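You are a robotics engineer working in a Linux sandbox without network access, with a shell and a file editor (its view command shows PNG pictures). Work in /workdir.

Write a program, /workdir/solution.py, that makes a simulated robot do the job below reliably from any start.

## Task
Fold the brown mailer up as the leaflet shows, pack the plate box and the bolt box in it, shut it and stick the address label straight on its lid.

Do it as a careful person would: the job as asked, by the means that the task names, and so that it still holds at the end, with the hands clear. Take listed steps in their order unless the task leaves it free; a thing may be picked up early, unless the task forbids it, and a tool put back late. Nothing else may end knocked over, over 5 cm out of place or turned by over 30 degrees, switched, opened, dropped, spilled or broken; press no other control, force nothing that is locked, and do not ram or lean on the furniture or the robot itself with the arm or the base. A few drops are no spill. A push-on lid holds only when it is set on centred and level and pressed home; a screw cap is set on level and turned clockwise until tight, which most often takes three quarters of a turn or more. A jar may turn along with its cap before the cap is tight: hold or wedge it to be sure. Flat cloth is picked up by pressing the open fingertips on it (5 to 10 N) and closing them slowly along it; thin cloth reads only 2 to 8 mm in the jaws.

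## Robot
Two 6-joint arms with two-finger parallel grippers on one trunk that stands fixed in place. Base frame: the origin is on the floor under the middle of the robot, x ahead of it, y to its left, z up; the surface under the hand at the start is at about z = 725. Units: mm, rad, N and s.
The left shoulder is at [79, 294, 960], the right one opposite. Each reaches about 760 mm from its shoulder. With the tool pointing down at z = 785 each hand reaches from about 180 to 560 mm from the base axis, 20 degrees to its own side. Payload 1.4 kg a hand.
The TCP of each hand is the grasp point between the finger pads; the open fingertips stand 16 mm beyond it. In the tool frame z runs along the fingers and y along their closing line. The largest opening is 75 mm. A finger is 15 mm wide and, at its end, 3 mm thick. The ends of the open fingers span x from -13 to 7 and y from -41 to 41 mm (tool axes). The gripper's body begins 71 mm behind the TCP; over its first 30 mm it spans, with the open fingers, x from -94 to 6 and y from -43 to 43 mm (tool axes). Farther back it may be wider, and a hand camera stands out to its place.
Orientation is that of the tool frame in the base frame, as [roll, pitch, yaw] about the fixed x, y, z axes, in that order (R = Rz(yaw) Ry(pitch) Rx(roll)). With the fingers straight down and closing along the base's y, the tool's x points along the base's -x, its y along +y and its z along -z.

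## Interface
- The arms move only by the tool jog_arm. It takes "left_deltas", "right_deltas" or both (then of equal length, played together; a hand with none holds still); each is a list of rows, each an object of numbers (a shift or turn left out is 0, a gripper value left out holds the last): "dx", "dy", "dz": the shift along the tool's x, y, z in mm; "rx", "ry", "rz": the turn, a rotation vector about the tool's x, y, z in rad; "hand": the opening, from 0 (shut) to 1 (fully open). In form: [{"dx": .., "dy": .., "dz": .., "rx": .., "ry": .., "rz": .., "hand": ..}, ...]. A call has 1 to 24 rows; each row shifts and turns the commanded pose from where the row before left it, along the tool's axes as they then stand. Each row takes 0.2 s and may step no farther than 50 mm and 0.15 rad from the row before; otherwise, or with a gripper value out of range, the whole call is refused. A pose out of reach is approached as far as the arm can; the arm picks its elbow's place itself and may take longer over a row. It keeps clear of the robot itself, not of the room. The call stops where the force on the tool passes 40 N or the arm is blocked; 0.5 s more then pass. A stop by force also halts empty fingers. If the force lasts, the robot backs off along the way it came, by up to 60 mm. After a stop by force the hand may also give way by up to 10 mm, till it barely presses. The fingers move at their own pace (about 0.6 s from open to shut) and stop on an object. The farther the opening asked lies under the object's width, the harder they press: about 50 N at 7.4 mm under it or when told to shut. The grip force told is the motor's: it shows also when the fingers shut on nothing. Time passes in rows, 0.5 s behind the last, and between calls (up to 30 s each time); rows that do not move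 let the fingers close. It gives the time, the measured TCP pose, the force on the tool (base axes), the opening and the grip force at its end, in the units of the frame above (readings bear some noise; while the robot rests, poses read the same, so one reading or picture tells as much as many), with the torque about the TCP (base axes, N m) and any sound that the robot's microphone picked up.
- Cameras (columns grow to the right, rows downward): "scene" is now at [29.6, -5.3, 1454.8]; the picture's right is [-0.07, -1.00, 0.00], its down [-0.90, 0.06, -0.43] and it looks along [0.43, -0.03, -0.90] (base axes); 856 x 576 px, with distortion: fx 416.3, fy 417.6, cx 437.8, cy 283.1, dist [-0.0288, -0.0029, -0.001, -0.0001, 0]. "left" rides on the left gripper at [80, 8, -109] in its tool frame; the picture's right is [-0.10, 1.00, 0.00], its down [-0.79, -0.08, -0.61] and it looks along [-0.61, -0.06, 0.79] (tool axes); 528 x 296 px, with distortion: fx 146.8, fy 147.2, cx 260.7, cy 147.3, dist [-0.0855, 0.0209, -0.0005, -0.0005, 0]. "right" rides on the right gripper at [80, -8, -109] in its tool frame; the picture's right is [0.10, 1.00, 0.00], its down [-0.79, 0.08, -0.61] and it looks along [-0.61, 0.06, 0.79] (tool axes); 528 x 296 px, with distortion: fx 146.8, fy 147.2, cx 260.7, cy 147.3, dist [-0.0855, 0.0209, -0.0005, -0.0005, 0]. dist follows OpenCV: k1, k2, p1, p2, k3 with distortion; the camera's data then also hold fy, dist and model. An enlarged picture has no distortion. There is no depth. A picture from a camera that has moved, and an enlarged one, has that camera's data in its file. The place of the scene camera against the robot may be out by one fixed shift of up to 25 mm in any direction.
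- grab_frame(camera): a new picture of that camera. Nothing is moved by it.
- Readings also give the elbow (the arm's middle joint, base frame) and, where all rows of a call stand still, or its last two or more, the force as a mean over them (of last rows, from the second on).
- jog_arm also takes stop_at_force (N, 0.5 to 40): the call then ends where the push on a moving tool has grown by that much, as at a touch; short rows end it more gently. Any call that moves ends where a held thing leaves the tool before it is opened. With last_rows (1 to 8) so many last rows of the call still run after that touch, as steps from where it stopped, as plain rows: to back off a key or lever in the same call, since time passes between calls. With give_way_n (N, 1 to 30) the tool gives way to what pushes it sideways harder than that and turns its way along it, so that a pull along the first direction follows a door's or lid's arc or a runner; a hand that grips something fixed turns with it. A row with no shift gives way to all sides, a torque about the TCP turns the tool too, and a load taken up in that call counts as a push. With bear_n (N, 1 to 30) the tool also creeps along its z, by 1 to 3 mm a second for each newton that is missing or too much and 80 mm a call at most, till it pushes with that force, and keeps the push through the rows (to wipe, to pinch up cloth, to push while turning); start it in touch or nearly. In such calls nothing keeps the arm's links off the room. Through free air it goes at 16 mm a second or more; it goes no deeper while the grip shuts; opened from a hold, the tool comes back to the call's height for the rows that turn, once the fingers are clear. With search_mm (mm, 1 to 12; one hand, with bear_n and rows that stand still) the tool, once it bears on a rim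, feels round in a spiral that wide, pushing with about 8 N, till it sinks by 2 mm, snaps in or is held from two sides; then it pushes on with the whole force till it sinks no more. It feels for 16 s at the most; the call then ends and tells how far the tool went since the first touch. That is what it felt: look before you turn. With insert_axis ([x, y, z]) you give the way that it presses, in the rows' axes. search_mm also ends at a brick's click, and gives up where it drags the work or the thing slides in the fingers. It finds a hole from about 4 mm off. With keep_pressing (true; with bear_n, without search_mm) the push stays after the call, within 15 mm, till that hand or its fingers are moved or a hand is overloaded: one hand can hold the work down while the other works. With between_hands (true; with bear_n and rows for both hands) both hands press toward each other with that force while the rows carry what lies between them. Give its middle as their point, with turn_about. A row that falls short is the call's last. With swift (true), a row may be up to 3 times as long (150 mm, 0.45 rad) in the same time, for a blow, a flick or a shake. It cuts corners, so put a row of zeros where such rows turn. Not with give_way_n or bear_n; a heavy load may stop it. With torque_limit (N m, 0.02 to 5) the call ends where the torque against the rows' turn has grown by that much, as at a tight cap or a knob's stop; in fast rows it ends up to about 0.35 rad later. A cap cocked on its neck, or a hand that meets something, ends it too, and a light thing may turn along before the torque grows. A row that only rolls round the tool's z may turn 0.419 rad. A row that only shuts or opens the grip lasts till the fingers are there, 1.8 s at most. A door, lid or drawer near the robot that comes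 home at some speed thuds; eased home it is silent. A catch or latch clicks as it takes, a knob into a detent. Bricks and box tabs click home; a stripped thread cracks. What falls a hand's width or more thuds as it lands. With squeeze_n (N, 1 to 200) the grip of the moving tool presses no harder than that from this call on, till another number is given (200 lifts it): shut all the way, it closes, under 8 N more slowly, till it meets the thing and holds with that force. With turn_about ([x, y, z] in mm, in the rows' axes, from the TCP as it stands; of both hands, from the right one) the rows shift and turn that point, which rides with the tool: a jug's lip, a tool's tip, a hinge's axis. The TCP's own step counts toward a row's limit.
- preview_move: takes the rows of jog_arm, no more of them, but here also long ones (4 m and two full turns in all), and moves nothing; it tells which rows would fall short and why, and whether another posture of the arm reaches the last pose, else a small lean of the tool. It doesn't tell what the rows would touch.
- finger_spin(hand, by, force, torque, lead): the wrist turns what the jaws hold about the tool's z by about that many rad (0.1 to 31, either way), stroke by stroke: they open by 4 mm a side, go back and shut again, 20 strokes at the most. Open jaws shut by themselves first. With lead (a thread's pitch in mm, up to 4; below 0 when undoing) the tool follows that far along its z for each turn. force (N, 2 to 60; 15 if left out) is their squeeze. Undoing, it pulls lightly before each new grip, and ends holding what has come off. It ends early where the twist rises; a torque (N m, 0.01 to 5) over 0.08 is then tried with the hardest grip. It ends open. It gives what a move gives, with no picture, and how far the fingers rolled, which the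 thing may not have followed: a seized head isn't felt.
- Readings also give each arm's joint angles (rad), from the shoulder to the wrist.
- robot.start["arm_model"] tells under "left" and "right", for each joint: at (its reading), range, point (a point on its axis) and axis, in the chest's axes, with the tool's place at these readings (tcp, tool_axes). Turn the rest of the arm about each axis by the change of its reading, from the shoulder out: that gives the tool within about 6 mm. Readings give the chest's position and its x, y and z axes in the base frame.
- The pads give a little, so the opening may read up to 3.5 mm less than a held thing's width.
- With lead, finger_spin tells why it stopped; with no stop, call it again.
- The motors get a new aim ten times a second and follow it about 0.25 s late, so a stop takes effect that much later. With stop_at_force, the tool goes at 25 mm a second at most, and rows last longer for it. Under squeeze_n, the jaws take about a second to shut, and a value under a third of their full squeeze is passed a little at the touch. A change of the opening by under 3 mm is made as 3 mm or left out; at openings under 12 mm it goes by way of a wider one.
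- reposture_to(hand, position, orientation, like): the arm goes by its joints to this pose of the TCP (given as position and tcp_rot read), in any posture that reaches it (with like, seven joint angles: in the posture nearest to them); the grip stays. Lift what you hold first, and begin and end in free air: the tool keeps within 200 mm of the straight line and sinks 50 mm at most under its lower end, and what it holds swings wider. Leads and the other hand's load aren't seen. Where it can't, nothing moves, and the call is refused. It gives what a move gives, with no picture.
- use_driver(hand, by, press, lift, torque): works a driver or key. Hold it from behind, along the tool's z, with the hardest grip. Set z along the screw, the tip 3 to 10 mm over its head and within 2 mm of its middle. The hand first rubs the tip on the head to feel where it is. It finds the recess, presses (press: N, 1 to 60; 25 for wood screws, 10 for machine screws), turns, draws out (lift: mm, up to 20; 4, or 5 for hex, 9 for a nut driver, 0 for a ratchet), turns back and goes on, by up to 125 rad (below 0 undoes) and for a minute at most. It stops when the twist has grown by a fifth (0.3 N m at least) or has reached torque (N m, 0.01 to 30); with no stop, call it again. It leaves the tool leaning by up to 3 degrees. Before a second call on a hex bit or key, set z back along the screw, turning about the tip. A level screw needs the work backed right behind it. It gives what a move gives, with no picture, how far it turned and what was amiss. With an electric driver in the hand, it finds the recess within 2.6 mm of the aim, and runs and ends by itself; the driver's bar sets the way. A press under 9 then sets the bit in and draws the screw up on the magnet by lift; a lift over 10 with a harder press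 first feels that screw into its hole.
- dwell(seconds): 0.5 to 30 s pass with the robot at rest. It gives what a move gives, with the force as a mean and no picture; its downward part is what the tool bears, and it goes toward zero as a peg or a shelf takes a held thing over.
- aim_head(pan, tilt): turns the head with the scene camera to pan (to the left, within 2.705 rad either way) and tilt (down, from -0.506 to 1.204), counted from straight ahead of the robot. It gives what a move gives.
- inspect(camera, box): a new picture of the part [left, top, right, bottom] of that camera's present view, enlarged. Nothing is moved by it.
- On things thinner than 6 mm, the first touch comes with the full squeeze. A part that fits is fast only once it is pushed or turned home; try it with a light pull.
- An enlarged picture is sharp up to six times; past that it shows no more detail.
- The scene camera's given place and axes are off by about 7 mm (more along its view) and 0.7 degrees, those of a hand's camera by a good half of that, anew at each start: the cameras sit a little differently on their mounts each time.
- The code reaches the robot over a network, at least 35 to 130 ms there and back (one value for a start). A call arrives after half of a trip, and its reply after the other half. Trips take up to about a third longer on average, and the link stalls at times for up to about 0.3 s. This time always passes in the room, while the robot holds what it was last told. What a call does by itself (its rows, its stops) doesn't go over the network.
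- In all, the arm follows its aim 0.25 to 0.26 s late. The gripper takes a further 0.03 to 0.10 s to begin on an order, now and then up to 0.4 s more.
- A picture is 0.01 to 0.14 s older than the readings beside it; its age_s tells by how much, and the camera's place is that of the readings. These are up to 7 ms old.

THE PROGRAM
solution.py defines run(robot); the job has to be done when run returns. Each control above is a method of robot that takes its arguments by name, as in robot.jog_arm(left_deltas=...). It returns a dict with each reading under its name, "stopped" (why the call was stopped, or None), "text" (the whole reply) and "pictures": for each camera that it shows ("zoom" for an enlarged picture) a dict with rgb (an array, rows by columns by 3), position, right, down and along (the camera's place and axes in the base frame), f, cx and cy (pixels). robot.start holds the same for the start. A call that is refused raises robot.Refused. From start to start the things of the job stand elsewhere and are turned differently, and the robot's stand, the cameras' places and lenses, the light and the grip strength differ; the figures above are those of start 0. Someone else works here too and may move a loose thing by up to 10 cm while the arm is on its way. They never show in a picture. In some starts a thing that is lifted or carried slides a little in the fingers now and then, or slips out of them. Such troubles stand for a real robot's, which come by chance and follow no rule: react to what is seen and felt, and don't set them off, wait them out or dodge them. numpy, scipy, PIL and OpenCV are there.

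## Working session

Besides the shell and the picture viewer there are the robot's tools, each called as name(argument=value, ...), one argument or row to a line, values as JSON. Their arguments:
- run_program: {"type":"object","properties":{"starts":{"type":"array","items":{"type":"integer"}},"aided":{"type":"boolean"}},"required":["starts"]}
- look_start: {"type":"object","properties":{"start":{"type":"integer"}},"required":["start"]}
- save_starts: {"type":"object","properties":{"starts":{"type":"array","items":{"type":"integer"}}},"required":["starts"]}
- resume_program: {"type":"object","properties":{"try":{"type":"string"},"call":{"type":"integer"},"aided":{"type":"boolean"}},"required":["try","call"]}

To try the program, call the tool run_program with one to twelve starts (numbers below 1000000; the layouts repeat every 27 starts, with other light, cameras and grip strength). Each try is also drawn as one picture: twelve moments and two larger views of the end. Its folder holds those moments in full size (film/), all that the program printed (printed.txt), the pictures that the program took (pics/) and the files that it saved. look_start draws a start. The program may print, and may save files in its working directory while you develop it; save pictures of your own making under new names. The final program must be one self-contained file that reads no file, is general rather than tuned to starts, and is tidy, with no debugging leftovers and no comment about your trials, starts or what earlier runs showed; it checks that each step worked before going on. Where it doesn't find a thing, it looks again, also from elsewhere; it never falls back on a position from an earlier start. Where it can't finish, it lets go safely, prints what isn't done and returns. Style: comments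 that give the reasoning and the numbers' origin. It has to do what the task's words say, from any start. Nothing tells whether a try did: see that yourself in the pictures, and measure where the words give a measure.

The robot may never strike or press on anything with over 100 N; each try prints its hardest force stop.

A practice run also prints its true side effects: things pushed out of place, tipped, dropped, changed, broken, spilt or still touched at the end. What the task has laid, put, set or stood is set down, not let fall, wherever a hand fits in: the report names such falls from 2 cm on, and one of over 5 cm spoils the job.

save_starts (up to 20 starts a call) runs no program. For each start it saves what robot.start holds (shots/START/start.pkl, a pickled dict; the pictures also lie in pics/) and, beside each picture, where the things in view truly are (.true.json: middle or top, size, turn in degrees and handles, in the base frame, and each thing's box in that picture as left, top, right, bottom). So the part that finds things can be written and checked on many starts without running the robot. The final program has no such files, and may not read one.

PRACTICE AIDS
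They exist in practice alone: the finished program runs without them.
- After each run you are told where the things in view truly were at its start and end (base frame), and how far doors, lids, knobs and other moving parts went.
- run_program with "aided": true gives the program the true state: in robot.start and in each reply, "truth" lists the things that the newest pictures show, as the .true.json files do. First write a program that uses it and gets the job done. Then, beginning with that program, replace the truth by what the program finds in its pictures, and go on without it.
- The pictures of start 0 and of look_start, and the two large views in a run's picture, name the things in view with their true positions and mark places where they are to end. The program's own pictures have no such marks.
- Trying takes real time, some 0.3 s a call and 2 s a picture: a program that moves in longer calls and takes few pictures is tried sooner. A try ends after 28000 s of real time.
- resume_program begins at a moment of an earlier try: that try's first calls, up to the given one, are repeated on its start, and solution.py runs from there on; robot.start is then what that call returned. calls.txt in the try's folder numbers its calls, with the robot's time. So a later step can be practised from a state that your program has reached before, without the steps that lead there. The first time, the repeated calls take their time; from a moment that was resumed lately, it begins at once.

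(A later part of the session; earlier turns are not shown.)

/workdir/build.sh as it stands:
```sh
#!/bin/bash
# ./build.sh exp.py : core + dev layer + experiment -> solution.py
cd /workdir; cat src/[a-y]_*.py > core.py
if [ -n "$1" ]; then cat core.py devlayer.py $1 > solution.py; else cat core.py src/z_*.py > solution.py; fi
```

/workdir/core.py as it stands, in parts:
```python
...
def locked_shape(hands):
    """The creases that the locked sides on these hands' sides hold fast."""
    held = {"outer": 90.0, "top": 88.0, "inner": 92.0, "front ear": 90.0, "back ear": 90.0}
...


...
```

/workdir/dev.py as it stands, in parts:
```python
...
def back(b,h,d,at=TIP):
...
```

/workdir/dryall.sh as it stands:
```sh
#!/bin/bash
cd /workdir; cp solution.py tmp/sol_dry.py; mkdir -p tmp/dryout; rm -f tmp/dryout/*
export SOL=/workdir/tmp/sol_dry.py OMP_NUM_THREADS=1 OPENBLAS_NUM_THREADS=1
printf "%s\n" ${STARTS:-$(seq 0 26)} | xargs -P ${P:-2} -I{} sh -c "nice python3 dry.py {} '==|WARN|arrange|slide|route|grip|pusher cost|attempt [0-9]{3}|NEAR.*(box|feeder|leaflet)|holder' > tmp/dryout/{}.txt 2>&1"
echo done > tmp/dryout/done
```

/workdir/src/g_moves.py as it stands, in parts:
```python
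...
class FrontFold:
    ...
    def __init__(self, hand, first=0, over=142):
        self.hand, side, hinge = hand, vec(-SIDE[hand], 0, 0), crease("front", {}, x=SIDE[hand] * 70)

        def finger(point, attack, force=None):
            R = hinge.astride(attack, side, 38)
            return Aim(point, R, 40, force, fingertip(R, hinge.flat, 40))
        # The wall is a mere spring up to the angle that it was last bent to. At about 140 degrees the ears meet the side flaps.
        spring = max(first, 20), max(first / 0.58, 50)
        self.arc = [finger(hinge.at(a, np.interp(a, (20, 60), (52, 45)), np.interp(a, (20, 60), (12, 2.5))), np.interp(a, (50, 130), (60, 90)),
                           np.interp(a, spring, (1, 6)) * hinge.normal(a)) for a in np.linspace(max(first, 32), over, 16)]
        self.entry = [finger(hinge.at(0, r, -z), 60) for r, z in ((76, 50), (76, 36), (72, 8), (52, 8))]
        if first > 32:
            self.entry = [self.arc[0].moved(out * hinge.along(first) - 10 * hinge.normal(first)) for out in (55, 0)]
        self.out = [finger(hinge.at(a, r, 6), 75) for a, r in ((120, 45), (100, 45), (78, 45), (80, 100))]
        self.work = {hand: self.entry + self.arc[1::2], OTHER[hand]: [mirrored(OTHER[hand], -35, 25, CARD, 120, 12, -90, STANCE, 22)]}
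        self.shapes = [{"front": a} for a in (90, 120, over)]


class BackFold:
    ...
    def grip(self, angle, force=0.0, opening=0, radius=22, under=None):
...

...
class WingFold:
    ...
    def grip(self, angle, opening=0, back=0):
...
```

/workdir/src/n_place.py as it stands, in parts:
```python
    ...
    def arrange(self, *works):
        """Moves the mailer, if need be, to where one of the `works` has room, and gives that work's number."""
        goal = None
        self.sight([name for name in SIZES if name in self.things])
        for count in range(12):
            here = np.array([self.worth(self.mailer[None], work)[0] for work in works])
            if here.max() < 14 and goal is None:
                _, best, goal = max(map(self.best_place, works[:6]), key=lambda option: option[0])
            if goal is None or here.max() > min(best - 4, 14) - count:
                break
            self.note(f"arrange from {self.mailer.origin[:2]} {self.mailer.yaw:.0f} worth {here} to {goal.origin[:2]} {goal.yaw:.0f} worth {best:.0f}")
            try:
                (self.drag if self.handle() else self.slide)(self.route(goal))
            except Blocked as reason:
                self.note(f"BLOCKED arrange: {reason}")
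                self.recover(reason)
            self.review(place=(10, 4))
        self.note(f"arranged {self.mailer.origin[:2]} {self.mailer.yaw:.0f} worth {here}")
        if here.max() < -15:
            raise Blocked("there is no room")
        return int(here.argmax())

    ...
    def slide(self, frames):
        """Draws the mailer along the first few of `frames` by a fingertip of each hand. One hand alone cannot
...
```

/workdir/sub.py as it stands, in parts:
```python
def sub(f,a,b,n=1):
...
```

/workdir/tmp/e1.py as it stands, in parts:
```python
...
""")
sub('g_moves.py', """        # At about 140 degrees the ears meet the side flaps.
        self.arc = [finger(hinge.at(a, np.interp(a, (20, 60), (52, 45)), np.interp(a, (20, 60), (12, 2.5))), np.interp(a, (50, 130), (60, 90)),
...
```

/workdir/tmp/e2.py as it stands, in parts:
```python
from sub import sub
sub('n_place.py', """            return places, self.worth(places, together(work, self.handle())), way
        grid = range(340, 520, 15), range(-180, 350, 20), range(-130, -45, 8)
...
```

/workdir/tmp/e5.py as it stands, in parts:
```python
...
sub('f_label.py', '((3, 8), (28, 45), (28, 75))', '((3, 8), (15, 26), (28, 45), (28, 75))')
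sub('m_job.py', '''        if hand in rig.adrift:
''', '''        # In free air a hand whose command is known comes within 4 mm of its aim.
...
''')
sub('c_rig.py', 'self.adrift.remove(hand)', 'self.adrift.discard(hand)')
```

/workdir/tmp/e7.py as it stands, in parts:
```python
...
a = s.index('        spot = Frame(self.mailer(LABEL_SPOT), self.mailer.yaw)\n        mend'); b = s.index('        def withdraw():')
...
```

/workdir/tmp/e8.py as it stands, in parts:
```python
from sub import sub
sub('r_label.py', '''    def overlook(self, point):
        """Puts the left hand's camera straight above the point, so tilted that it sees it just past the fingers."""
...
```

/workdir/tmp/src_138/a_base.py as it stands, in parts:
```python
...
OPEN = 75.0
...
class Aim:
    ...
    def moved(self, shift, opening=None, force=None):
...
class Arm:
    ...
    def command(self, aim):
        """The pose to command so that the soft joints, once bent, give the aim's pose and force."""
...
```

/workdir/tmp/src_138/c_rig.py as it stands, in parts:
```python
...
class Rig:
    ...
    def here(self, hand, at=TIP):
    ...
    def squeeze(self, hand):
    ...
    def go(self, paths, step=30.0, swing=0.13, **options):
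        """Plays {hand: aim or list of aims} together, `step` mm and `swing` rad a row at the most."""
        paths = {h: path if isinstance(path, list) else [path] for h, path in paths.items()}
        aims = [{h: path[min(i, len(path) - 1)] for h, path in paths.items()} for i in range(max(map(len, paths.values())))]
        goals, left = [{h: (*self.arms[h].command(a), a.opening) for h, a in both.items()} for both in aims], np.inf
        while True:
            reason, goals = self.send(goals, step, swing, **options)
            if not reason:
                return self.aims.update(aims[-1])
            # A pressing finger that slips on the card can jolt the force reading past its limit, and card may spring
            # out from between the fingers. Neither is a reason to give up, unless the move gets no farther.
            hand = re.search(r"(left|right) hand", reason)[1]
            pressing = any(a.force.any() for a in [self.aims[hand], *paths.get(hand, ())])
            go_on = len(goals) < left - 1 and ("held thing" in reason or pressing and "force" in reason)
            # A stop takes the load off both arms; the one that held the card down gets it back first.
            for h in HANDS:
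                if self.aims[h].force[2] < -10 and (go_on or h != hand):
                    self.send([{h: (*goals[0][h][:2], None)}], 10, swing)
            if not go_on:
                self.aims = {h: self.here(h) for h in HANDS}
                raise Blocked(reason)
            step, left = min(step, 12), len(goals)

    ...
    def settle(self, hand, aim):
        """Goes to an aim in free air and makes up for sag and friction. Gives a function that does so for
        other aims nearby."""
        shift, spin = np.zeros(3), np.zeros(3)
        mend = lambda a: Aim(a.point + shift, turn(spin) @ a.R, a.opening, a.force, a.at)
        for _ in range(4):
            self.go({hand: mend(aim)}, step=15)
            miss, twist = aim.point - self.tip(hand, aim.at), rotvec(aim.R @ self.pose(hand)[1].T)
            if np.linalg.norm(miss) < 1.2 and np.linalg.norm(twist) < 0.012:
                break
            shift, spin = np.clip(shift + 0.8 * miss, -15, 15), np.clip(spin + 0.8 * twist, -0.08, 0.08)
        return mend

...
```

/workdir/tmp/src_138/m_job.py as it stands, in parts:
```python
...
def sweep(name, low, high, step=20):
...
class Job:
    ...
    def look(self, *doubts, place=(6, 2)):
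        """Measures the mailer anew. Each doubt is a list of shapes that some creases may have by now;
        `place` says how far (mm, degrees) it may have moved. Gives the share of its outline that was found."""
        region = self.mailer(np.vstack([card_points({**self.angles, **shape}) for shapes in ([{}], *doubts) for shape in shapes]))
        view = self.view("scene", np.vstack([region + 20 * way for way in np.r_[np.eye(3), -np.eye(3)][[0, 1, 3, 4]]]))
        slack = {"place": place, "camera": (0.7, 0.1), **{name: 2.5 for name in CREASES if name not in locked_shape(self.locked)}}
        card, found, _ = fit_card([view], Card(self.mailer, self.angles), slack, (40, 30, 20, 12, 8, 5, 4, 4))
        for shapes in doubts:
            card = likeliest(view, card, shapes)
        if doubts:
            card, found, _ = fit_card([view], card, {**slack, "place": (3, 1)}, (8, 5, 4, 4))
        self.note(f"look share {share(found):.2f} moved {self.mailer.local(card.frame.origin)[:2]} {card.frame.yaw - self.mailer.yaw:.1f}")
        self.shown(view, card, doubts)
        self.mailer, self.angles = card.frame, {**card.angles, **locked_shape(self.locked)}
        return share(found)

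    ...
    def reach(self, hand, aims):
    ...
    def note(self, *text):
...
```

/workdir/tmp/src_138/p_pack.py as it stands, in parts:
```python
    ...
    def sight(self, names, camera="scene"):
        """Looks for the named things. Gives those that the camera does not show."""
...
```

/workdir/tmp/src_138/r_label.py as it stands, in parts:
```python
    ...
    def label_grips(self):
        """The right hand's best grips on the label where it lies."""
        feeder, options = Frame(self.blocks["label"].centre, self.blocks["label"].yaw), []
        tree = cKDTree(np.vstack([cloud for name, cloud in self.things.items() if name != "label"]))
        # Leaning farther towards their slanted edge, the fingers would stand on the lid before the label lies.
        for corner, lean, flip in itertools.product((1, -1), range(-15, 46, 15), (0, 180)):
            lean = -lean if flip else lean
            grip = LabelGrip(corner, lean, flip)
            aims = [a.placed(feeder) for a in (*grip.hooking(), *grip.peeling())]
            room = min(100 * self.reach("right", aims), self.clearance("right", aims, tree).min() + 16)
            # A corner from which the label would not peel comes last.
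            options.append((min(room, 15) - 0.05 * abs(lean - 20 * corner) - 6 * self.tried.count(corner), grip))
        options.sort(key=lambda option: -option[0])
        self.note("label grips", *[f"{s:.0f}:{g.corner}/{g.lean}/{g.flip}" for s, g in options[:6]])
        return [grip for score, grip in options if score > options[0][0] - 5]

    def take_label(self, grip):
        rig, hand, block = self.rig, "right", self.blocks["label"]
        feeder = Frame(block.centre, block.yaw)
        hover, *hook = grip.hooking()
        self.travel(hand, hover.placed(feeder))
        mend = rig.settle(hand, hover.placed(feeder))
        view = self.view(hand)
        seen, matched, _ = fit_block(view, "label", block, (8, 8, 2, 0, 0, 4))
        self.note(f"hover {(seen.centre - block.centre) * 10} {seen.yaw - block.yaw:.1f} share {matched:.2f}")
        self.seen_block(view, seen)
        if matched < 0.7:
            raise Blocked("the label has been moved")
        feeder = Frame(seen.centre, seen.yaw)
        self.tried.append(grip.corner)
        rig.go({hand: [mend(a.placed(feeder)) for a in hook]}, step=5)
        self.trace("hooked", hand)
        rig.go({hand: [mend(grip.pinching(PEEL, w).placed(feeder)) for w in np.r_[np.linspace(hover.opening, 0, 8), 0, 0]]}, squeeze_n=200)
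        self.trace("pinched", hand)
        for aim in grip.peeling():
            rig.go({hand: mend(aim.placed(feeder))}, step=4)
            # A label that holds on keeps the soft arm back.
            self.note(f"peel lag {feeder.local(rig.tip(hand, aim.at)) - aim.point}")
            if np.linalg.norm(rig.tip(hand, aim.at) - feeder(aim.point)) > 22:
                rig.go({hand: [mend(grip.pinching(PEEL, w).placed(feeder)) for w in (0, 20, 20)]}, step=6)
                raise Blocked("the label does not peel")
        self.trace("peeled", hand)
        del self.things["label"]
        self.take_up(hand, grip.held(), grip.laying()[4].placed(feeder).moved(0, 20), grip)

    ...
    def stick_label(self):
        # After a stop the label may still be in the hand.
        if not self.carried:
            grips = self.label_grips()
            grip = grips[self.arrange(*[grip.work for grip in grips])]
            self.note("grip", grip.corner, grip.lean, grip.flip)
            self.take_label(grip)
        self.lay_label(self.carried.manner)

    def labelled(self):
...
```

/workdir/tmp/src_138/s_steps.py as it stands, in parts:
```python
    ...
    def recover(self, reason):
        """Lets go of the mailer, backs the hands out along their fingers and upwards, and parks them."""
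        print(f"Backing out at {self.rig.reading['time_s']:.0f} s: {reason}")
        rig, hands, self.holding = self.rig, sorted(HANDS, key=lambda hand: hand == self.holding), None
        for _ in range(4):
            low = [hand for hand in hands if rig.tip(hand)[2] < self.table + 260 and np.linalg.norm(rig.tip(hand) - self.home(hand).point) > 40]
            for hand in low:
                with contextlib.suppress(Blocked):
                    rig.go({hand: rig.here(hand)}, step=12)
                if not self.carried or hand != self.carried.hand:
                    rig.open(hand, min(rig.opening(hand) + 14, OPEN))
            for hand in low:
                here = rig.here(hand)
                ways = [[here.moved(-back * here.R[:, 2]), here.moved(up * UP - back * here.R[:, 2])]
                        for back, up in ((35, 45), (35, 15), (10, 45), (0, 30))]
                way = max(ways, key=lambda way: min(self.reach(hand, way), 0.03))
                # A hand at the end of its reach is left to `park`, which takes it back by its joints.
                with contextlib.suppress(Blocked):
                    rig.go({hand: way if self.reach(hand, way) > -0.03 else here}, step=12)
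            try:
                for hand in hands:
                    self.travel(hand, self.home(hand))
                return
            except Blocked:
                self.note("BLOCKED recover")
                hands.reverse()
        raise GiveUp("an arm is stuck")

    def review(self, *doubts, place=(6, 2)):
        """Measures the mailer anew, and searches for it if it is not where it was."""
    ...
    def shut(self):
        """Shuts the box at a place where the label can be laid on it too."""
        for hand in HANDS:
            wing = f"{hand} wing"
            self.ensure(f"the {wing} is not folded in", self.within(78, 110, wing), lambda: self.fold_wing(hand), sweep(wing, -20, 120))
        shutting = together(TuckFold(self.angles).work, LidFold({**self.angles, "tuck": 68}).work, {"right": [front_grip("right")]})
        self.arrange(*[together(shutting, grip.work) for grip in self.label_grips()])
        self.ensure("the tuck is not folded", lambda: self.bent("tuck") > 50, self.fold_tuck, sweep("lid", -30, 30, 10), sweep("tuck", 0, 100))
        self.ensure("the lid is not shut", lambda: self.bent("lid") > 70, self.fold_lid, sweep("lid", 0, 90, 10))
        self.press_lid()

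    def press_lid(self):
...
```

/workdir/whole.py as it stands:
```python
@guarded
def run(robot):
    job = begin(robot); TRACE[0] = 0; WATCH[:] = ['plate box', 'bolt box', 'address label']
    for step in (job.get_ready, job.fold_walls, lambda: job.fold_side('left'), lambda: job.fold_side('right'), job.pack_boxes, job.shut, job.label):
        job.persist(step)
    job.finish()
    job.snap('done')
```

```bash
cd /workdir; cat > tmp/e3.py <<'E'
from sub import sub
sub('r_label.py', "            # A label that holds on keeps the soft arm back.\n", "            # A label that holds on keeps the soft arm back. It peels at 25 mm or less; at 60 the feeder would slide.\n")
sub('r_label.py', "feeder(aim.point)) > 22:", "feeder(aim.point)) > 36:")
sub('r_label.py', "            # A corner from which the label would not peel comes last.\n", "            # A corner from which the label has twice failed to come is given up.\n")
sub('r_label.py', "- 6 * self.tried.count(corner), grip))", "- 3 * self.tried.count(corner), grip))")
sub('r_label.py', """            self.note("grip", grip.corner, grip.lean, grip.flip)
""", """            self.note("grip", grip.corner, grip.lean, grip.flip)
            # Sliding the shut box can make its lid jump.
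            self.press_lid()
""")
sub('m_job.py', """        self.mailer, self.angles = card.frame, {**card.angles, **locked_shape(self.locked)}
""", """        # The lid cannot sink past the walls, though from above it may look so.
        self.mailer, self.angles = card.frame, {**card.angles, **locked_shape(self.locked), "lid": min(card.angles["lid"], 91)}
""")
sub('s_steps.py', """self.fold_lid, sweep("lid", 0, 90, 10))""", """self.fold_lid,
                    [{"lid": angle, "tuck": 78 if angle < 70 else 90} for angle in range(0, 91, 10)])""")
sub('c_rig.py', """        goals, left = [{h: (*self.arms[h].command(a), a.opening) for h, a in both.items()} for both in aims], np.inf
""", """        goals, left, stalls = [{h: (*self.arms[h].command(a), a.opening) for h, a in both.items()} for both in aims], np.inf, 0
""")
sub('c_rig.py', """            go_on = len(goals) < left - 1 and ("held thing" in reason or pressing and "force" in reason)
""", """            stalls = 0 if len(goals) < left - 1 else stalls + 1
            go_on = stalls < 3 if "held thing" in reason else not stalls and pressing and "force" in reason
""")
sub('s_steps.py', """        for _ in range(4):
            low = [""", """        empty = lambda hand: not self.carried or hand != self.carried.hand
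        for _ in range(4):
            low = [""")
sub('s_steps.py', """                if not self.carried or hand != self.carried.hand:
                    rig.open""", """                if empty(hand):
                    rig.open""")
sub('s_steps.py', """                    rig.go({hand: way if self.reach(hand, way) > -0.03 else here}, step=12)
""", """                    rig.go({hand: way if self.reach(hand, way) > -0.03 else here}, step=12)
                    # Card that has sprung open and wedged itself between the fingers is set down again.
                    if empty(hand) and rig.squeeze(hand) > 2.5:
                        rig.go({hand: [way[0], here] + [here.moved(0, OPEN)] * 3 + way}, step=12)
""")
sub('n_place.py', """        goal = None
        self.sight(""", """        goal, stops = None, 0
        self.sight(""")
sub('n_place.py', """            if goal is None or here.max() > min(best - 4, 14) - count:
""", """            if goal is None or here.max() > min(best - 4, 14) - count or stops > 2:
""")
sub('n_place.py', """                self.recover(reason)
            self.review(place=(10, 4))""", """                self.recover(reason)
                stops += 1
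            self.review(place=(10, 4))""")
sub('g_moves.py', "(78, 45), (80, 100))]", "(78, 45), (80, 88))]")
E
PYTHONPATH=. python3 tmp/e3.py; grep -n "def moved" -A8 src/a_base.py; grep -n "def likeliest" -A22 src/d_see.py; sed -n 75,230p src/p_pack.py
```

```text
150:    def moved(self, shift, opening=None, force=None):
151-        return Aim(self.point + shift, self.R, self.opening if opening is None else opening, force, self.at)
152-
153-    def placed(self, frame):
154-        """The same waypoint, given in `frame` (or in each of many), in base coordinates."""
155-        return Aim(frame(self.point), frame.R @ self.R, self.opening, frame.R @ self.force, self.at)
156-
157-
158-class Arm:
229:def likeliest(view, card, shapes):
230-    """The card in that of the `shapes` (angles of the same creases) which explains the view best."""
231-    best, carried = (-np.inf,), CARRIES[:, [NAMES.index(name) for name in shapes[0]]].any(1)
232-    slack = {name: 8 if name in shapes[0] else 4 for name in np.array(NAMES)[carried]}
233-    for shape in [{}] + shapes:
234-        fitted, found, _ = fit_card([view], Card(card.frame, {**card.angles, **shape}), slack, (24, 14, 8, 4, 4))
235-        # A chance edge lies at about 0.4 of all places; the shape that was expected wins a draw.
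236-        best = max(best, ((found - 0.5).sum() + 2 * (not shape), fitted), key=lambda b: b[0])
237-    return best[1]
238-
239-
240-class Map:
241-    """A view redrawn as if from straight above, for things at height z; rows run along x, columns along y."""
242-
243-    LOW, HIGH = vec(140, -700), vec(900, 800)
244-
245-    def __init__(self, view, z, cell):
246-        self.cell = cell
247-        x, y = np.meshgrid(*[np.arange(a, b, cell) for a, b in zip(self.LOW, self.HIGH)], indexing="ij")
248-        self.points = np.stack([x, y, 0 * x + z], -1)
249-        pixels = view.project(self.points)
250-        self.rgb, self.warm = view.sample(view.rgb, pixels), view.sample(view.warm, pixels)
251-        self.seen = view.shows(self.points.reshape(-1, 3)).reshape(x.shape)
            if best[0] > 12:
                break
        aims = best[1]
        self.note(f"shove {name} {aims[-1].point - top} room {best[0]:.0f}")
        if cloud is not None:
            self.things[name] = cloud
        self.travel("left", aims[0].moved(45 * UP))
        self.draw({"left": aims})
        self.remember(name, Block(block.centre + aims[-1].point - top, block.R, block.size))

    def fetch(self, name):
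        """Draws a box that cannot be gripped where it lies to a free place, about 400 mm from the arm's foot."""
        cloud, centre = self.things.pop(name), self.blocks[name].centre
        tree, self.things[name] = self.obstacles(), cloud

        def worth(shift):
            free = [min(tree.query(cloud[::3] + part * shift)[0].min(), 60) for part in (0.1, 0.3, 0.5, 0.7, 1)]
            off = abs(np.linalg.norm((centre + shift - self.rig.arms["left"].foot)[:2]) - 400)
            return 10 * min(*free, 15) + 2 * free[-1] - off - 5 * max(self.edge + 15 - cloud[:, 0].min() - shift[0], 0)
        shifts = [length * vec(cos(a), sin(a), 0) for length in (50, 90, 130) for a in range(0, 360, 20)]
        self.shove(name, sorted(shifts, key=worth, reverse=True)[:5])
        self.park()
        self.review()

    def choose_grip(self, name):
        """The left hand's grip (an aim in the box's own axes) and the box's turn in the mailer that leave
        most room, and the room that the grip has on the table."""
        block, best, cloud = self.blocks[name], (-np.inf,), self.things.pop(name)
        tree, way = self.obstacles(), lowering(name)
        for lean, end, along in itertools.product(range(-40, 41, 10), (0, 180), (-20, -10, 0, 10, 20)):
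            grip = box_grip(name, lean, end, along)
            picks = [grip.placed(block).moved(up * UP) for up in (0, 60)]
            room = min(self.clearance("left", picks, tree, table=False).min(), 100 * self.reach("left", picks))
            for flip in (0, 180):
                puts = [grip.placed(Block(place.centre, place.R @ yawed(flip), place.size)).moved(0, block.size[1] + 4) for place in way]
                rooms = room, self.room("left", puts, LID), 4 * self.room("left", puts, PANELS) + 20
                score = sum(min(r, 25) + 4 * min(r - 10, 0) for r in rooms) - 0.2 * abs(along) - 0.15 * abs(lean)
                best = max(best, (score, grip, yawed(flip), room), key=lambda option: option[0])
        self.note("grip", name, f"score {best[0]:.0f} room {best[3]:.0f}", best[1].point, best[1].R[:, 2] * 10)
        self.things[name] = cloud
        return best[1:]

    def take_up(self, hand, held, origin, manner):
        self.carried = Carried(hand, held, origin, manner)
        self.rig.arms[hand].load = np.array([(*p, 5) for p in held.points(20)])

    def unload(self):
        self.rig.arms[self.carried.hand].load, self.carried = np.zeros((0, 4)), None

    def put_back(self):
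        hand, _, origin, _ = self.carried
        self.travel(hand, origin.moved(30 * UP, 0))
        self.rig.go({hand: origin.moved(0, 0)}, step=8)
        self.unload()
        self.rig.open(hand, origin.opening)
        self.let_go(hand, 50)

    def pick(self, name):
        """Makes room for the box in the mailer's place, then grips and lifts it."""
        rig, fetched, way = self.rig, 0, lowering(name)
        for _ in range(6):
            self.arrange(*[{"left": [box_grip(name, lean, end, 0).placed(place) for place in way[::2]]} for lean in (-20, 0, 20) for end in (0, 180)])
            self.release()
            self.look()
            self.survey([name])
            if self.contains(self.blocks[name]):
                raise Blocked(f"the {name} is in the mailer")
            block, (grip, flip, room) = self.blocks[name], self.choose_grip(name)
            if room < 8 - 4 * fetched:
                self.fetch(name)
                fetched += 1
                continue
            self.travel("left", grip.placed(block).moved(50 * UP))
            mend = rig.settle("left", grip.placed(block).moved(50 * UP))
            view = self.view("left")
            seen, matched, _ = fit_block(view, name, block, (8, 8, 0, 0, 0, 4))
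            self.note(f"hover {(seen.centre - block.centre) * 10} {seen.yaw - block.yaw:.1f} share {matched:.2f}")
            self.seen_block(view, seen)
            # Otherwise it has been moved since the scene camera saw it.
            if matched > 0.7:
                break
            self.park()
        else:
            raise Blocked(f"the {name} cannot be gripped")
        origin = mend(grip.placed(seen))
        rig.go({"left": [origin.moved(20 * UP), origin]}, step=10)
        rig.go({"left": [origin.moved(0, 0)] * 6}, squeeze_n=20)
        self.trace("gripped", "left")
        p, R = rig.pose("left")
        self.take_up("left", Block((seen.centre - p) @ R * (1, 0, 1), grip.R.T, seen.size), origin, flip)
        self.check_grip()
        del self.things[name]
        rig.go({"left": origin.moved(30 * UP, 0)}, step=10)

    def check_grip(self):
        # The pads give, so the opening reads up to 3.5 mm less than the box's width (task sheet).
        if abs(self.rig.opening("left") - self.carried.held.size[1] + 1) > 5:
            self.unload()
            raise Blocked("the box is not between the fingers")

    def putting(self, name, held):
        """The aims that lower the carried box into the mailer, if it lies in the hand as `held`."""
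        return [Aim(place.centre, place.R @ self.carried.manner @ held.R.T, 0, at=held.centre) for place in lowering(name)]

    def put_in(self, name):
        rig, held = self.rig, self.carried.held
        self.check_grip()
        self.approach("left", self.putting(name, held)[0].moved(15 * UP))
        self.check_grip()
        # It may have slid and turned between the fingers.
        p, R = rig.pose("left")
        view = self.view("left")
        seen, matched, _ = fit_block(view, name, Block(p + R @ held.centre, R @ held.R, held.size), (12, 1, 4, 1, 6, 1), (20, 12, 8, 5, 3, 2, 2))
        self.note(f"held {held.centre * 10} {(seen.centre - p) @ R * 10} {np.degrees(rotvec(held.R.T @ R.T @ seen.R))} share {matched:.2f}")
        self.seen_block(view, seen)
        if matched > 0.7:
            held = Block((held.centre + ((seen.centre - p) @ R - held.centre) * 0.8) * (1, 0, 1), R.T @ seen.R, held.size)
        aims = [aim.placed(self.mailer) for aim in self.putting(name, held)]
        mend = rig.settle("left", aims[1])
        rig.go({"left": [mend(aim) for aim in aims[2:]]}, step=5)
        self.check_grip()
        self.trace(f"down {self.mailer.local(rig.tip('left', held.centre))}", "left")
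        self.unload()
        self.packed.add(name)
        rig.open("left", held.size[1] + 6)
        last = rig.aims["left"]
        rig.go({"left": [last.moved(25 * last.R @ held.R[:, 2]), mend(aims[0]).moved(0, last.opening)]}, step=10)

    def pack(self, name):
        if self.carried:
            self.check_grip()
            # After a stop it is still in the hand. The mailer may have been moved to where that has no room.
            aims = [aim.placed(self.mailer) for aim in self.putting(name, self.carried.held)]
            if min(100 * self.reach("left", aims), self.clearance("left", aims, self.obstacles(card=False)).min() + 10) < 5:
                self.put_back()
        elif self.contains(self.blocks[name]):
            self.hold_wall("right")
            self.shove(name, [(self.mailer(lowering(name)[-1].centre * (1, 1.2, 0)) - self.blocks[name].centre) * (1 - UP)])
            self.packed.add(name)
            return
        if not self.carried:
            self.pick(name)
        self.put_in(name)

    def stowed(self, name):
        """Whether the box lies in the mailer, clear of where wings, tuck and second box have to go."""
        if self.carried or self.sight([name]) or self.dry:
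            # The walls may hide it; then it counts that it was let go inside.
            return name in self.packed and not self.carried
        points = self.mailer.local(self.blocks[name].points())
        return np.abs(points[:, 0]).max() < 94 and points[:, 1].max() < 66 and points[:, 1].min() > (5 if name == "plate box" else -54)

    def seen_block(self, view, block):
        pass
```

```bash
cd /workdir; ./build.sh whole.py; STARTS="8 9" ./dryall.sh; python3 drysum.py 8 9; tail -n 3 tmp/dryout/8.txt | cut -c1-150; grep -c "dry ok" tmp/dryout/[89].txt; python3 final.py; cp final.out.py solution.py; python3 -c "import solution; print(solution.run)"; cp -r src tmp/src_140
```

```text
8 sl5 :Wtravel pbp:grip2,-0,-10 bbp:grip-5,0,-9
9 sl11 lsc:route11 bws:route10 pbp:grip5,-0,-9 bbp:grip0,0,-10
== 1377s label pressed on
NEAR pick left plate box -2 2340
NEAR pick left bolt box 0 2340
tmp/dryout/8.txt:1
tmp/dryout/9.txt:1
attributes never read set()
methods never called set()
2726 lines; 107 over 120, 27 over 140; longest 166
<function run at 0x7fe9734fe3e0>
```

run_program(
  starts=[165,166,167,168,169,170,171,172,173,174,175,176],
  aided=false,
)

```text
start 165: the program ran to its end; ended at 1958 s after 962 calls; force stops 0; side effects: none; picture: runs/140_start165/film.png
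truly, at the start (base frame, mm): brown mailer middle [317.0, -15.0, 726.0], turned 141.0 degrees; plate box middle [342.0, 360.0, 735.0], turned -168.0 degrees; brown mailer inside top [314.0, -18.0, 728.0], turned 141.0 degrees; bolt box middle [545.0, 196.0, 734.0], turned 18.0 degrees; address label middle [314.0, -396.0, 800.0], turned -114.0 degrees; brown mailer back wall middle [258.0, -87.0, 726.0], turned to -0.0 degrees (shut 90.0, open 0.0); brown mailer left back ear middle [362.0, -169.0, 726.0], turned to 0.0 degrees (shut 90.0, open 0.0); brown mailer right front ear middle [272.0, 140.0, 726.0], turned to -0.0 degrees (shut 90.0, open 0.0); brown mailer left outer wall middle [426.0, -103.0, 726.0], turned to 0.0 degrees (shut 90.0, open 0.0); brown mailer front wall middle [375.0, 57.0, 726.0], turned to 0.0 degrees (shut 90.0, open 0.0); brown mailer lid middle [200.0, -158.0, 726.0], turned to -0.0 degrees (shut 90.0, open 0.0); brown mailer left wall top middle [453.0, -125.0, 726.0], turned to 0.0 degrees (shut 90.0, open 0.0); brown mailer left lid wing middle [293.0, -234.0, 726.0], turned to 0.0 degrees (shut 90.0, open 0.0); brown mailer left inner wall middle [479.0, -147.0, 726.0], turned to 0.0 degrees (shut 90.0, open 0.0); brown mailer left front ear middle [477.0, -27.0, 726.0], turned to -0.0 degrees (shut 90.0, open 0.0); brown mailer right outer wall middle [208.0, 74.0, 726.0], turned to 0.0 degrees (shut 90.0, open 0.0)
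truly, at the end (base frame, mm): brown mailer middle [443.0, 33.0, 726.0], turned -73.0 degrees; address label middle [437.0, 29.0, 789.0], turned -76.0 degrees; label feeder middle [356.0, -414.0, 762.0], turned -114.0 degrees; brown mailer left wall top middle [412.0, 133.0, 790.0], turned to 88.2 degrees (shut 90.0, open 0.0); brown mailer left outer wall middle [411.0, 137.0, 758.0], turned to 89.6 degrees (shut 90.0, open 0.0); brown mailer left front ear middle [379.0, 123.0, 757.0], turned to 89.5 degrees (shut 90.0, open 0.0); brown mailer left inner wall middle [413.0, 130.0, 759.0], turned to 91.1 degrees (shut 90.0, open 0.0); brown mailer left lid wing middle [415.0, 126.0, 764.0], turned to 89.1 degrees (shut 90.0, open 0.0); brown mailer right wall top middle [474.0, -68.0, 789.0], turned to 92.3 degrees (shut 90.0, open 0.0); brown mailer right outer wall middle [475.0, -71.0, 758.0], turned to 89.6 degrees (shut 90.0, open 0.0); brown mailer lid middle [443.0, 33.0, 787.0], turned to 91.0 degrees (shut 90.0, open 0.0); brown mailer right lid wing middle [472.0, -60.0, 764.0], turned to 89.0 degrees (shut 90.0, open 0.0); brown mailer right inner wall middle [473.0, -64.0, 758.0], turned to 87.1 degrees (shut 90.0, open 0.0); leaflet middle [707.0, -372.0, 858.0], turned -84.0 degrees; brown mailer front wall middle [384.0, 15.0, 758.0], turned to 89.2 degrees (shut 90.0, open 0.0); brown mailer tuck flap middle [387.0, 16.0, 757.0], turned to 88.6 degrees (shut 90.0, open 0.0)
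truly, parts that move: brown mailer back wall turns from 90 (shut) to 0 (open) degrees: -0 at the start, -0 to 91.2 on the way, 91.2 at the end; brown mailer left back ear turns from 90 (shut) to 0 (open) degrees: 0 at the start, -2.3 to 159.4 on the way, 89.6 at the end; brown mailer right front ear turns from 90 (shut) to 0 (open) degrees: -0 at the start, -0.3 to 163 on the way, 89.5 at the end; brown mailer left outer wall turns from 90 (shut) to 0 (open) degrees: 0 at the start, -0.1 to 93.2 on the way, 89.6 at the end; brown mailer front wall turns from 90 (shut) to 0 (open) degrees: 0 at the start, 0 to 134 on the way, 89.2 at the end; brown mailer lid turns from 90 (shut) to 0 (open) degrees: -0 at the start, -39.6 to 91.1 on the way, 91 at the end; brown mailer left wall top turns from 90 (shut) to 0 (open) degrees: 0 at the start, -0.1 to 90.3 on the way, 88.2 at the end; brown mailer left lid wing turns from 90 (shut) to 0 (open) degrees: 0 at the start, -10.2 to 145.1 on the way, 89.1 at the end

start 166: the program ran to its end; ended at 1997 s after 1031 calls; force stops 0; side effects: none; picture: runs/140_start166/film.png
truly, at the start (base frame, mm): brown mailer middle [526.0, 241.0, 726.0], turned 155.0 degrees; plate box middle [444.0, 441.0, 735.0], turned 16.0 degrees; brown mailer inside top [524.0, 237.0, 728.0], turned 155.0 degrees; bolt box middle [502.0, 601.0, 734.0], turned 44.0 degrees; address label middle [359.0, -178.0, 800.0], turned -62.0 degrees; brown mailer right inner wall middle [337.0, 330.0, 726.0], turned to 0.0 degrees (shut 90.0, open 0.0); brown mailer right wall top middle [368.0, 316.0, 726.0], turned to 0.0 degrees (shut 90.0, open 0.0); brown mailer right outer wall middle [399.0, 301.0, 726.0], turned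 to 0.0 degrees (shut 90.0, open 0.0); brown mailer right front ear middle [446.0, 380.0, 726.0], turned to -0.0 degrees (shut 90.0, open 0.0); brown mailer right back ear middle [367.0, 214.0, 726.0], turned to 0.0 degrees (shut 90.0, open 0.0); brown mailer right lid wing middle [337.0, 125.0, 726.0], turned to 0.0 degrees (shut 90.0, open 0.0); brown mailer tuck flap middle [409.0, -5.0, 726.0], turned to -0.0 degrees (shut 90.0, open 0.0); brown mailer lid middle [447.0, 74.0, 726.0], turned to -0.0 degrees (shut 90.0, open 0.0); label feeder middle [399.0, -157.0, 762.0], turned -62.0 degrees; brown mailer front wall middle [566.0, 324.0, 726.0], turned to 0.0 degrees (shut 90.0, open 0.0); brown mailer back wall middle [486.0, 156.0, 726.0], turned to -0.0 degrees (shut 90.0, open 0.0)
truly, at the end (base frame, mm): brown mailer middle [465.0, 91.0, 726.0], turned -69.0 degrees; address label middle [461.0, 88.0, 789.0], turned -71.0 degrees; brown mailer left wall top middle [427.0, 189.0, 790.0], turned to 89.0 degrees (shut 90.0, open 0.0); brown mailer left outer wall middle [426.0, 192.0, 758.0], turned to 89.6 degrees (shut 90.0, open 0.0); brown mailer left front ear middle [395.0, 177.0, 757.0], turned to 89.5 degrees (shut 90.0, open 0.0); brown mailer left lid wing middle [430.0, 182.0, 764.0], turned to 89.1 degrees (shut 90.0, open 0.0); brown mailer left inner wall middle [429.0, 186.0, 759.0], turned to 90.4 degrees (shut 90.0, open 0.0); label feeder middle [399.0, -157.0, 762.0], turned -62.0 degrees; brown mailer lid middle [466.0, 91.0, 787.0], turned to 91.0 degrees (shut 90.0, open 0.0); brown mailer front wall middle [408.0, 69.0, 758.0], turned to 89.2 degrees (shut 90.0, open 0.0); brown mailer tuck flap middle [410.0, 70.0, 757.0], turned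 to 88.6 degrees (shut 90.0, open 0.0); brown mailer back wall middle [522.0, 113.0, 758.0], turned to 91.2 degrees (shut 90.0, open 0.0)
truly, parts that move: brown mailer right inner wall turns from 90 (shut) to 0 (open) degrees: 0 at the start, 0 to 111.9 on the way, 88.4 at the end; brown mailer right wall top turns from 90 (shut) to 0 (open) degrees: 0 at the start, -0.2 to 98.3 on the way, 90.9 at the end; brown mailer right outer wall turns from 90 (shut) to 0 (open) degrees: 0 at the start, -0.7 to 90.5 on the way, 89.6 at the end; brown mailer right front ear turns from 90 (shut) to 0 (open) degrees: -0 at the start, -3.9 to 157.8 on the way, 89.5 at the end; brown mailer right back ear turns from 90 (shut) to 0 (open) degrees: 0 at the start, -4.3 to 158.3 on the way, 89.5 at the end; brown mailer right lid wing turns from 90 (shut) to 0 (open) degrees: 0 at the start, -0.6 to 146 on the way, 89.1 at the end; brown mailer tuck flap turns from 90 (shut) to 0 (open) degrees: -0 at the start, -8.4 to 135.4 on the way, 88.6 at the end; brown mailer lid turns from 90 (shut) to 0 (open) degrees: -0 at the start, -37.4 to 91.2 on the way, 91 at the end
Backing out at 1608 s: there is no room
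Backing out at 1637 s: there is no room

start 167: the program ran to its end; ended at 1781 s after 910 calls; force stops 1, the hardest at 40 N; side effects: none; picture: runs/140_start167/film.png
truly, at the start (base frame, mm): brown mailer middle [386.0, 91.0, 726.0], turned -126.0 degrees; plate box middle [368.0, 436.0, 735.0], turned -27.0 degrees; brown mailer inside top [389.0, 88.0, 728.0], turned -126.0 degrees; bolt box middle [517.0, 490.0, 734.0], turned 1.0 degrees; address label middle [319.0, -256.0, 800.0], turned -105.0 degrees; brown mailer right outer wall middle [304.0, -22.0, 726.0], turned to 0.0 degrees (shut 90.0, open 0.0); brown mailer right wall top middle [283.0, -51.0, 726.0], turned to 0.0 degrees (shut 90.0, open 0.0); brown mailer right inner wall middle [263.0, -78.0, 726.0], turned to 0.0 degrees (shut 90.0, open 0.0); brown mailer right front ear middle [234.0, 38.0, 726.0], turned to -0.0 degrees (shut 90.0, open 0.0); brown mailer right back ear middle [382.0, -70.0, 726.0], turned to 0.0 degrees (shut 90.0, open 0.0); brown mailer front wall middle [311.0, 145.0, 726.0], turned to 0.0 degrees (shut 90.0, open 0.0); brown mailer back wall middle [461.0, 36.0, 726.0], turned to -0.0 degrees (shut 90.0, open 0.0); brown mailer right lid wing middle [465.0, -116.0, 726.0], turned to 0.0 degrees (shut 90.0, open 0.0); brown mailer left front ear middle [390.0, 252.0, 726.0], turned to -0.0 degrees (shut 90.0, open 0.0); label feeder middle [363.0, -268.0, 762.0], turned -105.0 degrees; brown mailer lid middle [535.0, -18.0, 726.0], turned to -0.0 degrees (shut 90.0, open 0.0)
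truly, at the end (base frame, mm): brown mailer middle [443.0, 87.0, 726.0], turned -69.0 degrees; address label middle [440.0, 79.0, 789.0], turned -71.0 degrees; label feeder middle [363.0, -268.0, 762.0], turned -105.0 degrees; brown mailer left wall top middle [406.0, 185.0, 790.0], turned to 83.3 degrees (shut 90.0, open 0.0); brown mailer left outer wall middle [405.0, 188.0, 758.0], turned to 89.6 degrees (shut 90.0, open 0.0); brown mailer left front ear middle [374.0, 172.0, 757.0], turned to 89.5 degrees (shut 90.0, open 0.0); brown mailer left inner wall middle [407.0, 181.0, 759.0], turned to 96.0 degrees (shut 90.0, open 0.0); brown mailer left lid wing middle [409.0, 178.0, 764.0], turned to 89.1 degrees (shut 90.0, open 0.0); brown mailer lid middle [444.0, 87.0, 787.0], turned to 91.0 degrees (shut 90.0, open 0.0); brown mailer front wall middle [386.0, 64.0, 758.0], turned to 89.2 degrees (shut 90.0, open 0.0); brown mailer tuck flap middle [388.0, 66.0, 757.0], turned to 88.6 degrees (shut 90.0, open 0.0); brown mailer back wall middle [500.0, 108.0, 758.0], turned to 91.2 degrees (shut 90.0, open 0.0); brown mailer right front ear middle [449.0, -24.0, 757.0], turned to 89.5 degrees (shut 90.0, open 0.0)
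truly, parts that move: brown mailer right outer wall turns from 90 (shut) to 0 (open) degrees: 0 at the start, -0.6 to 90.4 on the way, 89.6 at the end; brown mailer right wall top turns from 90 (shut) to 0 (open) degrees: 0 at the start, -0.1 to 93.6 on the way, 91.6 at the end; brown mailer right inner wall turns from 90 (shut) to 0 (open) degrees: 0 at the start, 0 to 119.8 on the way, 87.8 at the end; brown mailer right front ear turns from 90 (shut) to 0 (open) degrees: -0 at the start, -1.3 to 150.5 on the way, 89.5 at the end; brown mailer right back ear turns from 90 (shut) to 0 (open) degrees: 0 at the start, -3.4 to 160.6 on the way, 89.6 at the end; brown mailer front wall turns from 90 (shut) to 0 (open) degrees: 0 at the start, 0 to 134.4 on the way, 89.2 at the end; brown mailer back wall turns from 90 (shut) to 0 (open) degrees: -0 at the start, -0 to 91.2 on the way, 91.2 at the end; brown mailer right lid wing turns from 90 (shut) to 0 (open) degrees: 0 at the start, -10.1 to 145 on the way, 89 at the end

start 168: the program ran to its end; ended at 2122 s after 1054 calls; force stops 2, the hardest at 40 N; side effects: none; picture: runs/140_start168/film.png
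truly, at the start (base frame, mm): brown mailer middle [524.0, 84.0, 726.0], turned 95.0 degrees; plate box middle [353.0, 425.0, 735.0], turned -121.0 degrees; brown mailer inside top [520.0, 83.0, 728.0], turned 95.0 degrees; bolt box middle [498.0, 382.0, 734.0], turned -112.0 degrees; address label middle [314.0, -279.0, 800.0], turned -70.0 degrees; brown mailer left lid wing middle [351.0, -54.0, 726.0], turned to 0.0 degrees (shut 90.0, open 0.0); brown mailer right lid wing middle [328.0, 186.0, 726.0], turned to 0.0 degrees (shut 90.0, open 0.0); brown mailer right back ear middle [420.0, 207.0, 726.0], turned to 0.0 degrees (shut 90.0, open 0.0); brown mailer left back ear middle [445.0, -57.0, 726.0], turned to 0.0 degrees (shut 90.0, open 0.0); brown mailer lid middle [340.0, 66.0, 726.0], turned to -0.0 degrees (shut 90.0, open 0.0); label feeder middle [357.0, -263.0, 762.0], turned -70.0 degrees; brown mailer tuck flap middle [253.0, 58.0, 726.0], turned to -0.0 degrees (shut 90.0, open 0.0); brown mailer back wall middle [431.0, 75.0, 726.0], turned to -0.0 degrees (shut 90.0, open 0.0); brown mailer right wall top middle [507.0, 258.0, 726.0], turned to 0.0 degrees (shut 90.0, open 0.0); brown mailer right outer wall middle [511.0, 223.0, 726.0], turned to 0.0 degrees (shut 90.0, open 0.0); brown mailer right inner wall middle [504.0, 292.0, 726.0], turned to 0.0 degrees (shut 90.0, open 0.0)
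truly, at the end (base frame, mm): brown mailer middle [449.0, 21.0, 726.0], turned -72.0 degrees; address label middle [453.0, 11.0, 789.0], turned -75.0 degrees; label feeder middle [353.0, -266.0, 762.0], turned -68.0 degrees; brown mailer left wall top middle [417.0, 122.0, 790.0], turned to 86.3 degrees (shut 90.0, open 0.0); brown mailer left outer wall middle [416.0, 125.0, 758.0], turned to 89.6 degrees (shut 90.0, open 0.0); brown mailer left front ear middle [385.0, 111.0, 757.0], turned to 89.5 degrees (shut 90.0, open 0.0); brown mailer left inner wall middle [418.0, 118.0, 759.0], turned to 93.0 degrees (shut 90.0, open 0.0); brown mailer left lid wing middle [420.0, 114.0, 764.0], turned to 89.1 degrees (shut 90.0, open 0.0); brown mailer right front ear middle [449.0, -89.0, 757.0], turned to 89.5 degrees (shut 90.0, open 0.0); brown mailer right wall top middle [481.0, -79.0, 789.0], turned to 91.3 degrees (shut 90.0, open 0.0); brown mailer right outer wall middle [482.0, -82.0, 758.0], turned to 89.6 degrees (shut 90.0, open 0.0); brown mailer right lid wing middle [479.0, -71.0, 764.0], turned to 89.0 degrees (shut 90.0, open 0.0); brown mailer right inner wall middle [480.0, -75.0, 758.0], turned to 88.1 degrees (shut 90.0, open 0.0); brown mailer lid middle [450.0, 21.0, 787.0], turned to 91.0 degrees (shut 90.0, open 0.0)
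truly, parts that move: brown mailer left lid wing turns from 90 (shut) to 0 (open) degrees: 0 at the start, -0.1 to 145.6 on the way, 89.1 at the end; brown mailer right lid wing turns from 90 (shut) to 0 (open) degrees: 0 at the start, -10.5 to 145.6 on the way, 89 at the end; brown mailer right back ear turns from 90 (shut) to 0 (open) degrees: 0 at the start, -3.9 to 157.9 on the way, 89.6 at the end; brown mailer left back ear turns from 90 (shut) to 0 (open) degrees: 0 at the start, -3.9 to 161.2 on the way, 89.6 at the end; brown mailer lid turns from 90 (shut) to 0 (open) degrees: -0 at the start, -34.6 to 91 on the way, 91 at the end; brown mailer tuck flap turns from 90 (shut) to 0 (open) degrees: -0 at the start, -11.6 to 140.4 on the way, 88.6 at the end; brown mailer back wall turns from 90 (shut) to 0 (open) degrees: -0 at the start, -0 to 91.2 on the way, 91.2 at the end; brown mailer right wall top turns from 90 (shut) to 0 (open) degrees: 0 at the start, 0 to 93.5 on the way, 91.3 at the end

start 169: the program ran to its end; ended at 1591 s after 803 calls; force stops 1, the hardest at 40 N; side effects: none; picture: runs/140_start169/film.png
truly, at the start (base frame, mm): brown mailer middle [437.0, 90.0, 726.0], turned -67.0 degrees; plate box middle [495.0, 412.0, 735.0], turned -18.0 degrees; brown mailer inside top [440.0, 91.0, 728.0], turned -67.0 degrees; bolt box middle [454.0, 582.0, 734.0], turned -170.0 degrees; address label middle [572.0, -272.0, 800.0], turned -60.0 degrees; brown mailer front wall middle [351.0, 53.0, 726.0], turned to 0.0 degrees (shut 90.0, open 0.0); brown mailer right front ear middle [404.0, -68.0, 726.0], turned to -0.0 degrees (shut 90.0, open 0.0); brown mailer left front ear middle [300.0, 175.0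, 726.0], turned to -0.0 degrees (shut 90.0, open 0.0); brown mailer right outer wall middle [492.0, -39.0, 726.0], turned to 0.0 degrees (shut 90.0, open 0.0); brown mailer right wall top middle [505.0, -71.0, 726.0], turned to 0.0 degrees (shut 90.0, open 0.0); brown mailer right inner wall middle [519.0, -103.0, 726.0], turned to 0.0 degrees (shut 90.0, open 0.0); brown mailer left outer wall middle [382.0, 218.0, 726.0], turned to 0.0 degrees (shut 90.0, open 0.0); brown mailer back wall middle [522.0, 126.0, 726.0], turned to -0.0 degrees (shut 90.0, open 0.0); brown mailer left wall top middle [368.0, 251.0, 726.0], turned to 0.0 degrees (shut 90.0, open 0.0); brown mailer right back ear middle [573.0, 4.0, 726.0], turned to 0.0 degrees (shut 90.0, open 0.0); brown mailer left inner wall middle [355.0, 282.0, 726.0], turned to 0.0 degrees (shut 90.0, open 0.0)
truly, at the end (base frame, mm): brown mailer middle [440.0, 26.0, 726.0], turned -67.0 degrees; address label middle [435.0, 18.0, 789.0], turned -70.0 degrees; brown mailer left wall top middle [400.0, 123.0, 790.0], turned to 82.8 degrees (shut 90.0, open 0.0); brown mailer left outer wall middle [398.0, 126.0, 758.0], turned to 89.6 degrees (shut 90.0, open 0.0); brown mailer left inner wall middle [401.0, 119.0, 759.0], turned to 96.5 degrees (shut 90.0, open 0.0); brown mailer left lid wing middle [403.0, 116.0, 764.0], turned to 89.1 degrees (shut 90.0, open 0.0); brown mailer left front ear middle [368.0, 110.0, 757.0], turned to 89.5 degrees (shut 90.0, open 0.0); label feeder middle [611.0, -250.0, 762.0], turned -60.0 degrees; brown mailer right front ear middle [449.0, -85.0, 757.0], turned to 89.5 degrees (shut 90.0, open 0.0); brown mailer right wall top middle [480.0, -71.0, 790.0], turned to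 87.9 degrees (shut 90.0, open 0.0); brown mailer right outer wall middle [482.0, -74.0, 758.0], turned to 89.6 degrees (shut 90.0, open 0.0); brown mailer right lid wing middle [478.0, -64.0, 764.0], turned to 89.1 degrees (shut 90.0, open 0.0); brown mailer right inner wall middle [479.0, -68.0, 759.0], turned to 91.4 degrees (shut 90.0, open 0.0); brown mailer lid middle [440.0, 26.0, 787.0], turned to 91.0 degrees (shut 90.0, open 0.0)
truly, parts that move: brown mailer front wall turns from 90 (shut) to 0 (open) degrees: 0 at the start, 0 to 134.3 on the way, 89.2 at the end; brown mailer right front ear turns from 90 (shut) to 0 (open) degrees: -0 at the start, -0.7 to 156 on the way, 89.5 at the end; brown mailer left front ear turns from 90 (shut) to 0 (open) degrees: -0 at the start, -0.7 to 156.3 on the way, 89.5 at the end; brown mailer right outer wall turns from 90 (shut) to 0 (open) degrees: 0 at the start, -0.1 to 90.5 on the way, 89.6 at the end; brown mailer right wall top turns from 90 (shut) to 0 (open) degrees: 0 at the start, -0.4 to 89.9 on the way, 87.9 at the end; brown mailer right inner wall turns from 90 (shut) to 0 (open) degrees: 0 at the start, 0 to 122.1 on the way, 91.4 at the end; brown mailer left outer wall turns from 90 (shut) to 0 (open) degrees: 0 at the start, 0 to 93 on the way, 89.6 at the end; brown mailer back wall turns from 90 (shut) to 0 (open) degrees: -0 at the start, -0 to 91.2 on the way, 91.2 at the end

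start 170: the program ran to its end; ended at 1883 s after 943 calls; force stops 0; side effects: none; picture: runs/140_start170/film.png
truly, at the start (base frame, mm): brown mailer middle [397.0, 223.0, 726.0], turned -87.0 degrees; plate box middle [432.0, 550.0, 735.0], turned 31.0 degrees; brown mailer inside top [401.0, 223.0, 728.0], turned -87.0 degrees; bolt box middle [578.0, 480.0, 734.0], turned 174.0 degrees; address label middle [471.0, -168.0, 800.0], turned -114.0 degrees; brown mailer right front ear middle [313.0, 86.0, 726.0], turned to -0.0 degrees (shut 90.0, open 0.0); brown mailer right wall top middle [407.0, 49.0, 726.0], turned to 0.0 degrees (shut 90.0, open 0.0); brown mailer right inner wall middle [409.0, 14.0, 726.0], turned to 0.0 degrees (shut 90.0, open 0.0); brown mailer right outer wall middle [405.0, 83.0, 726.0], turned to 0.0 degrees (shut 90.0, open 0.0); brown mailer front wall middle [305.0, 218.0, 726.0], turned to 0.0 degrees (shut 90.0, open 0.0); brown mailer right back ear middle [496.0, 96.0, 726.0], turned to 0.0 degrees (shut 90.0, open 0.0); brown mailer left inner wall middle [386.0, 432.0, 726.0], turned to 0.0 degrees (shut 90.0, open 0.0); brown mailer left front ear middle [298.0, 350.0, 726.0], turned to -0.0 degrees (shut 90.0, open 0.0); brown mailer left wall top middle [388.0, 398.0, 726.0], turned to 0.0 degrees (shut 90.0, open 0.0); brown mailer back wall middle [490.0, 228.0, 726.0], turned to -0.0 degrees (shut 90.0, open 0.0); label feeder middle [512.0, -186.0, 762.0], turned -114.0 degrees
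truly, at the end (base frame, mm): brown mailer middle [477.0, 148.0, 726.0], turned -66.0 degrees; address label middle [472.0, 143.0, 789.0], turned -67.0 degrees; brown mailer left wall top middle [433.0, 244.0, 790.0], turned to 90.3 degrees (shut 90.0, open 0.0); brown mailer left front ear middle [402.0, 230.0, 757.0], turned to 89.5 degrees (shut 90.0, open 0.0); brown mailer left outer wall middle [432.0, 247.0, 758.0], turned to 89.6 degrees (shut 90.0, open 0.0); brown mailer left lid wing middle [437.0, 237.0, 764.0], turned to 89.1 degrees (shut 90.0, open 0.0); brown mailer left inner wall middle [435.0, 241.0, 758.0], turned to 89.1 degrees (shut 90.0, open 0.0); brown mailer lid middle [477.0, 149.0, 787.0], turned to 91.0 degrees (shut 90.0, open 0.0); label feeder middle [513.0, -186.0, 762.0], turned -114.0 degrees; brown mailer front wall middle [420.0, 123.0, 758.0], turned to 89.2 degrees (shut 90.0, open 0.0); brown mailer tuck flap middle [423.0, 124.0, 757.0], turned to 88.6 degrees (shut 90.0, open 0.0); brown mailer back wall middle [532.0, 174.0, 758.0], turned to 91.2 degrees (shut 90.0, open 0.0)
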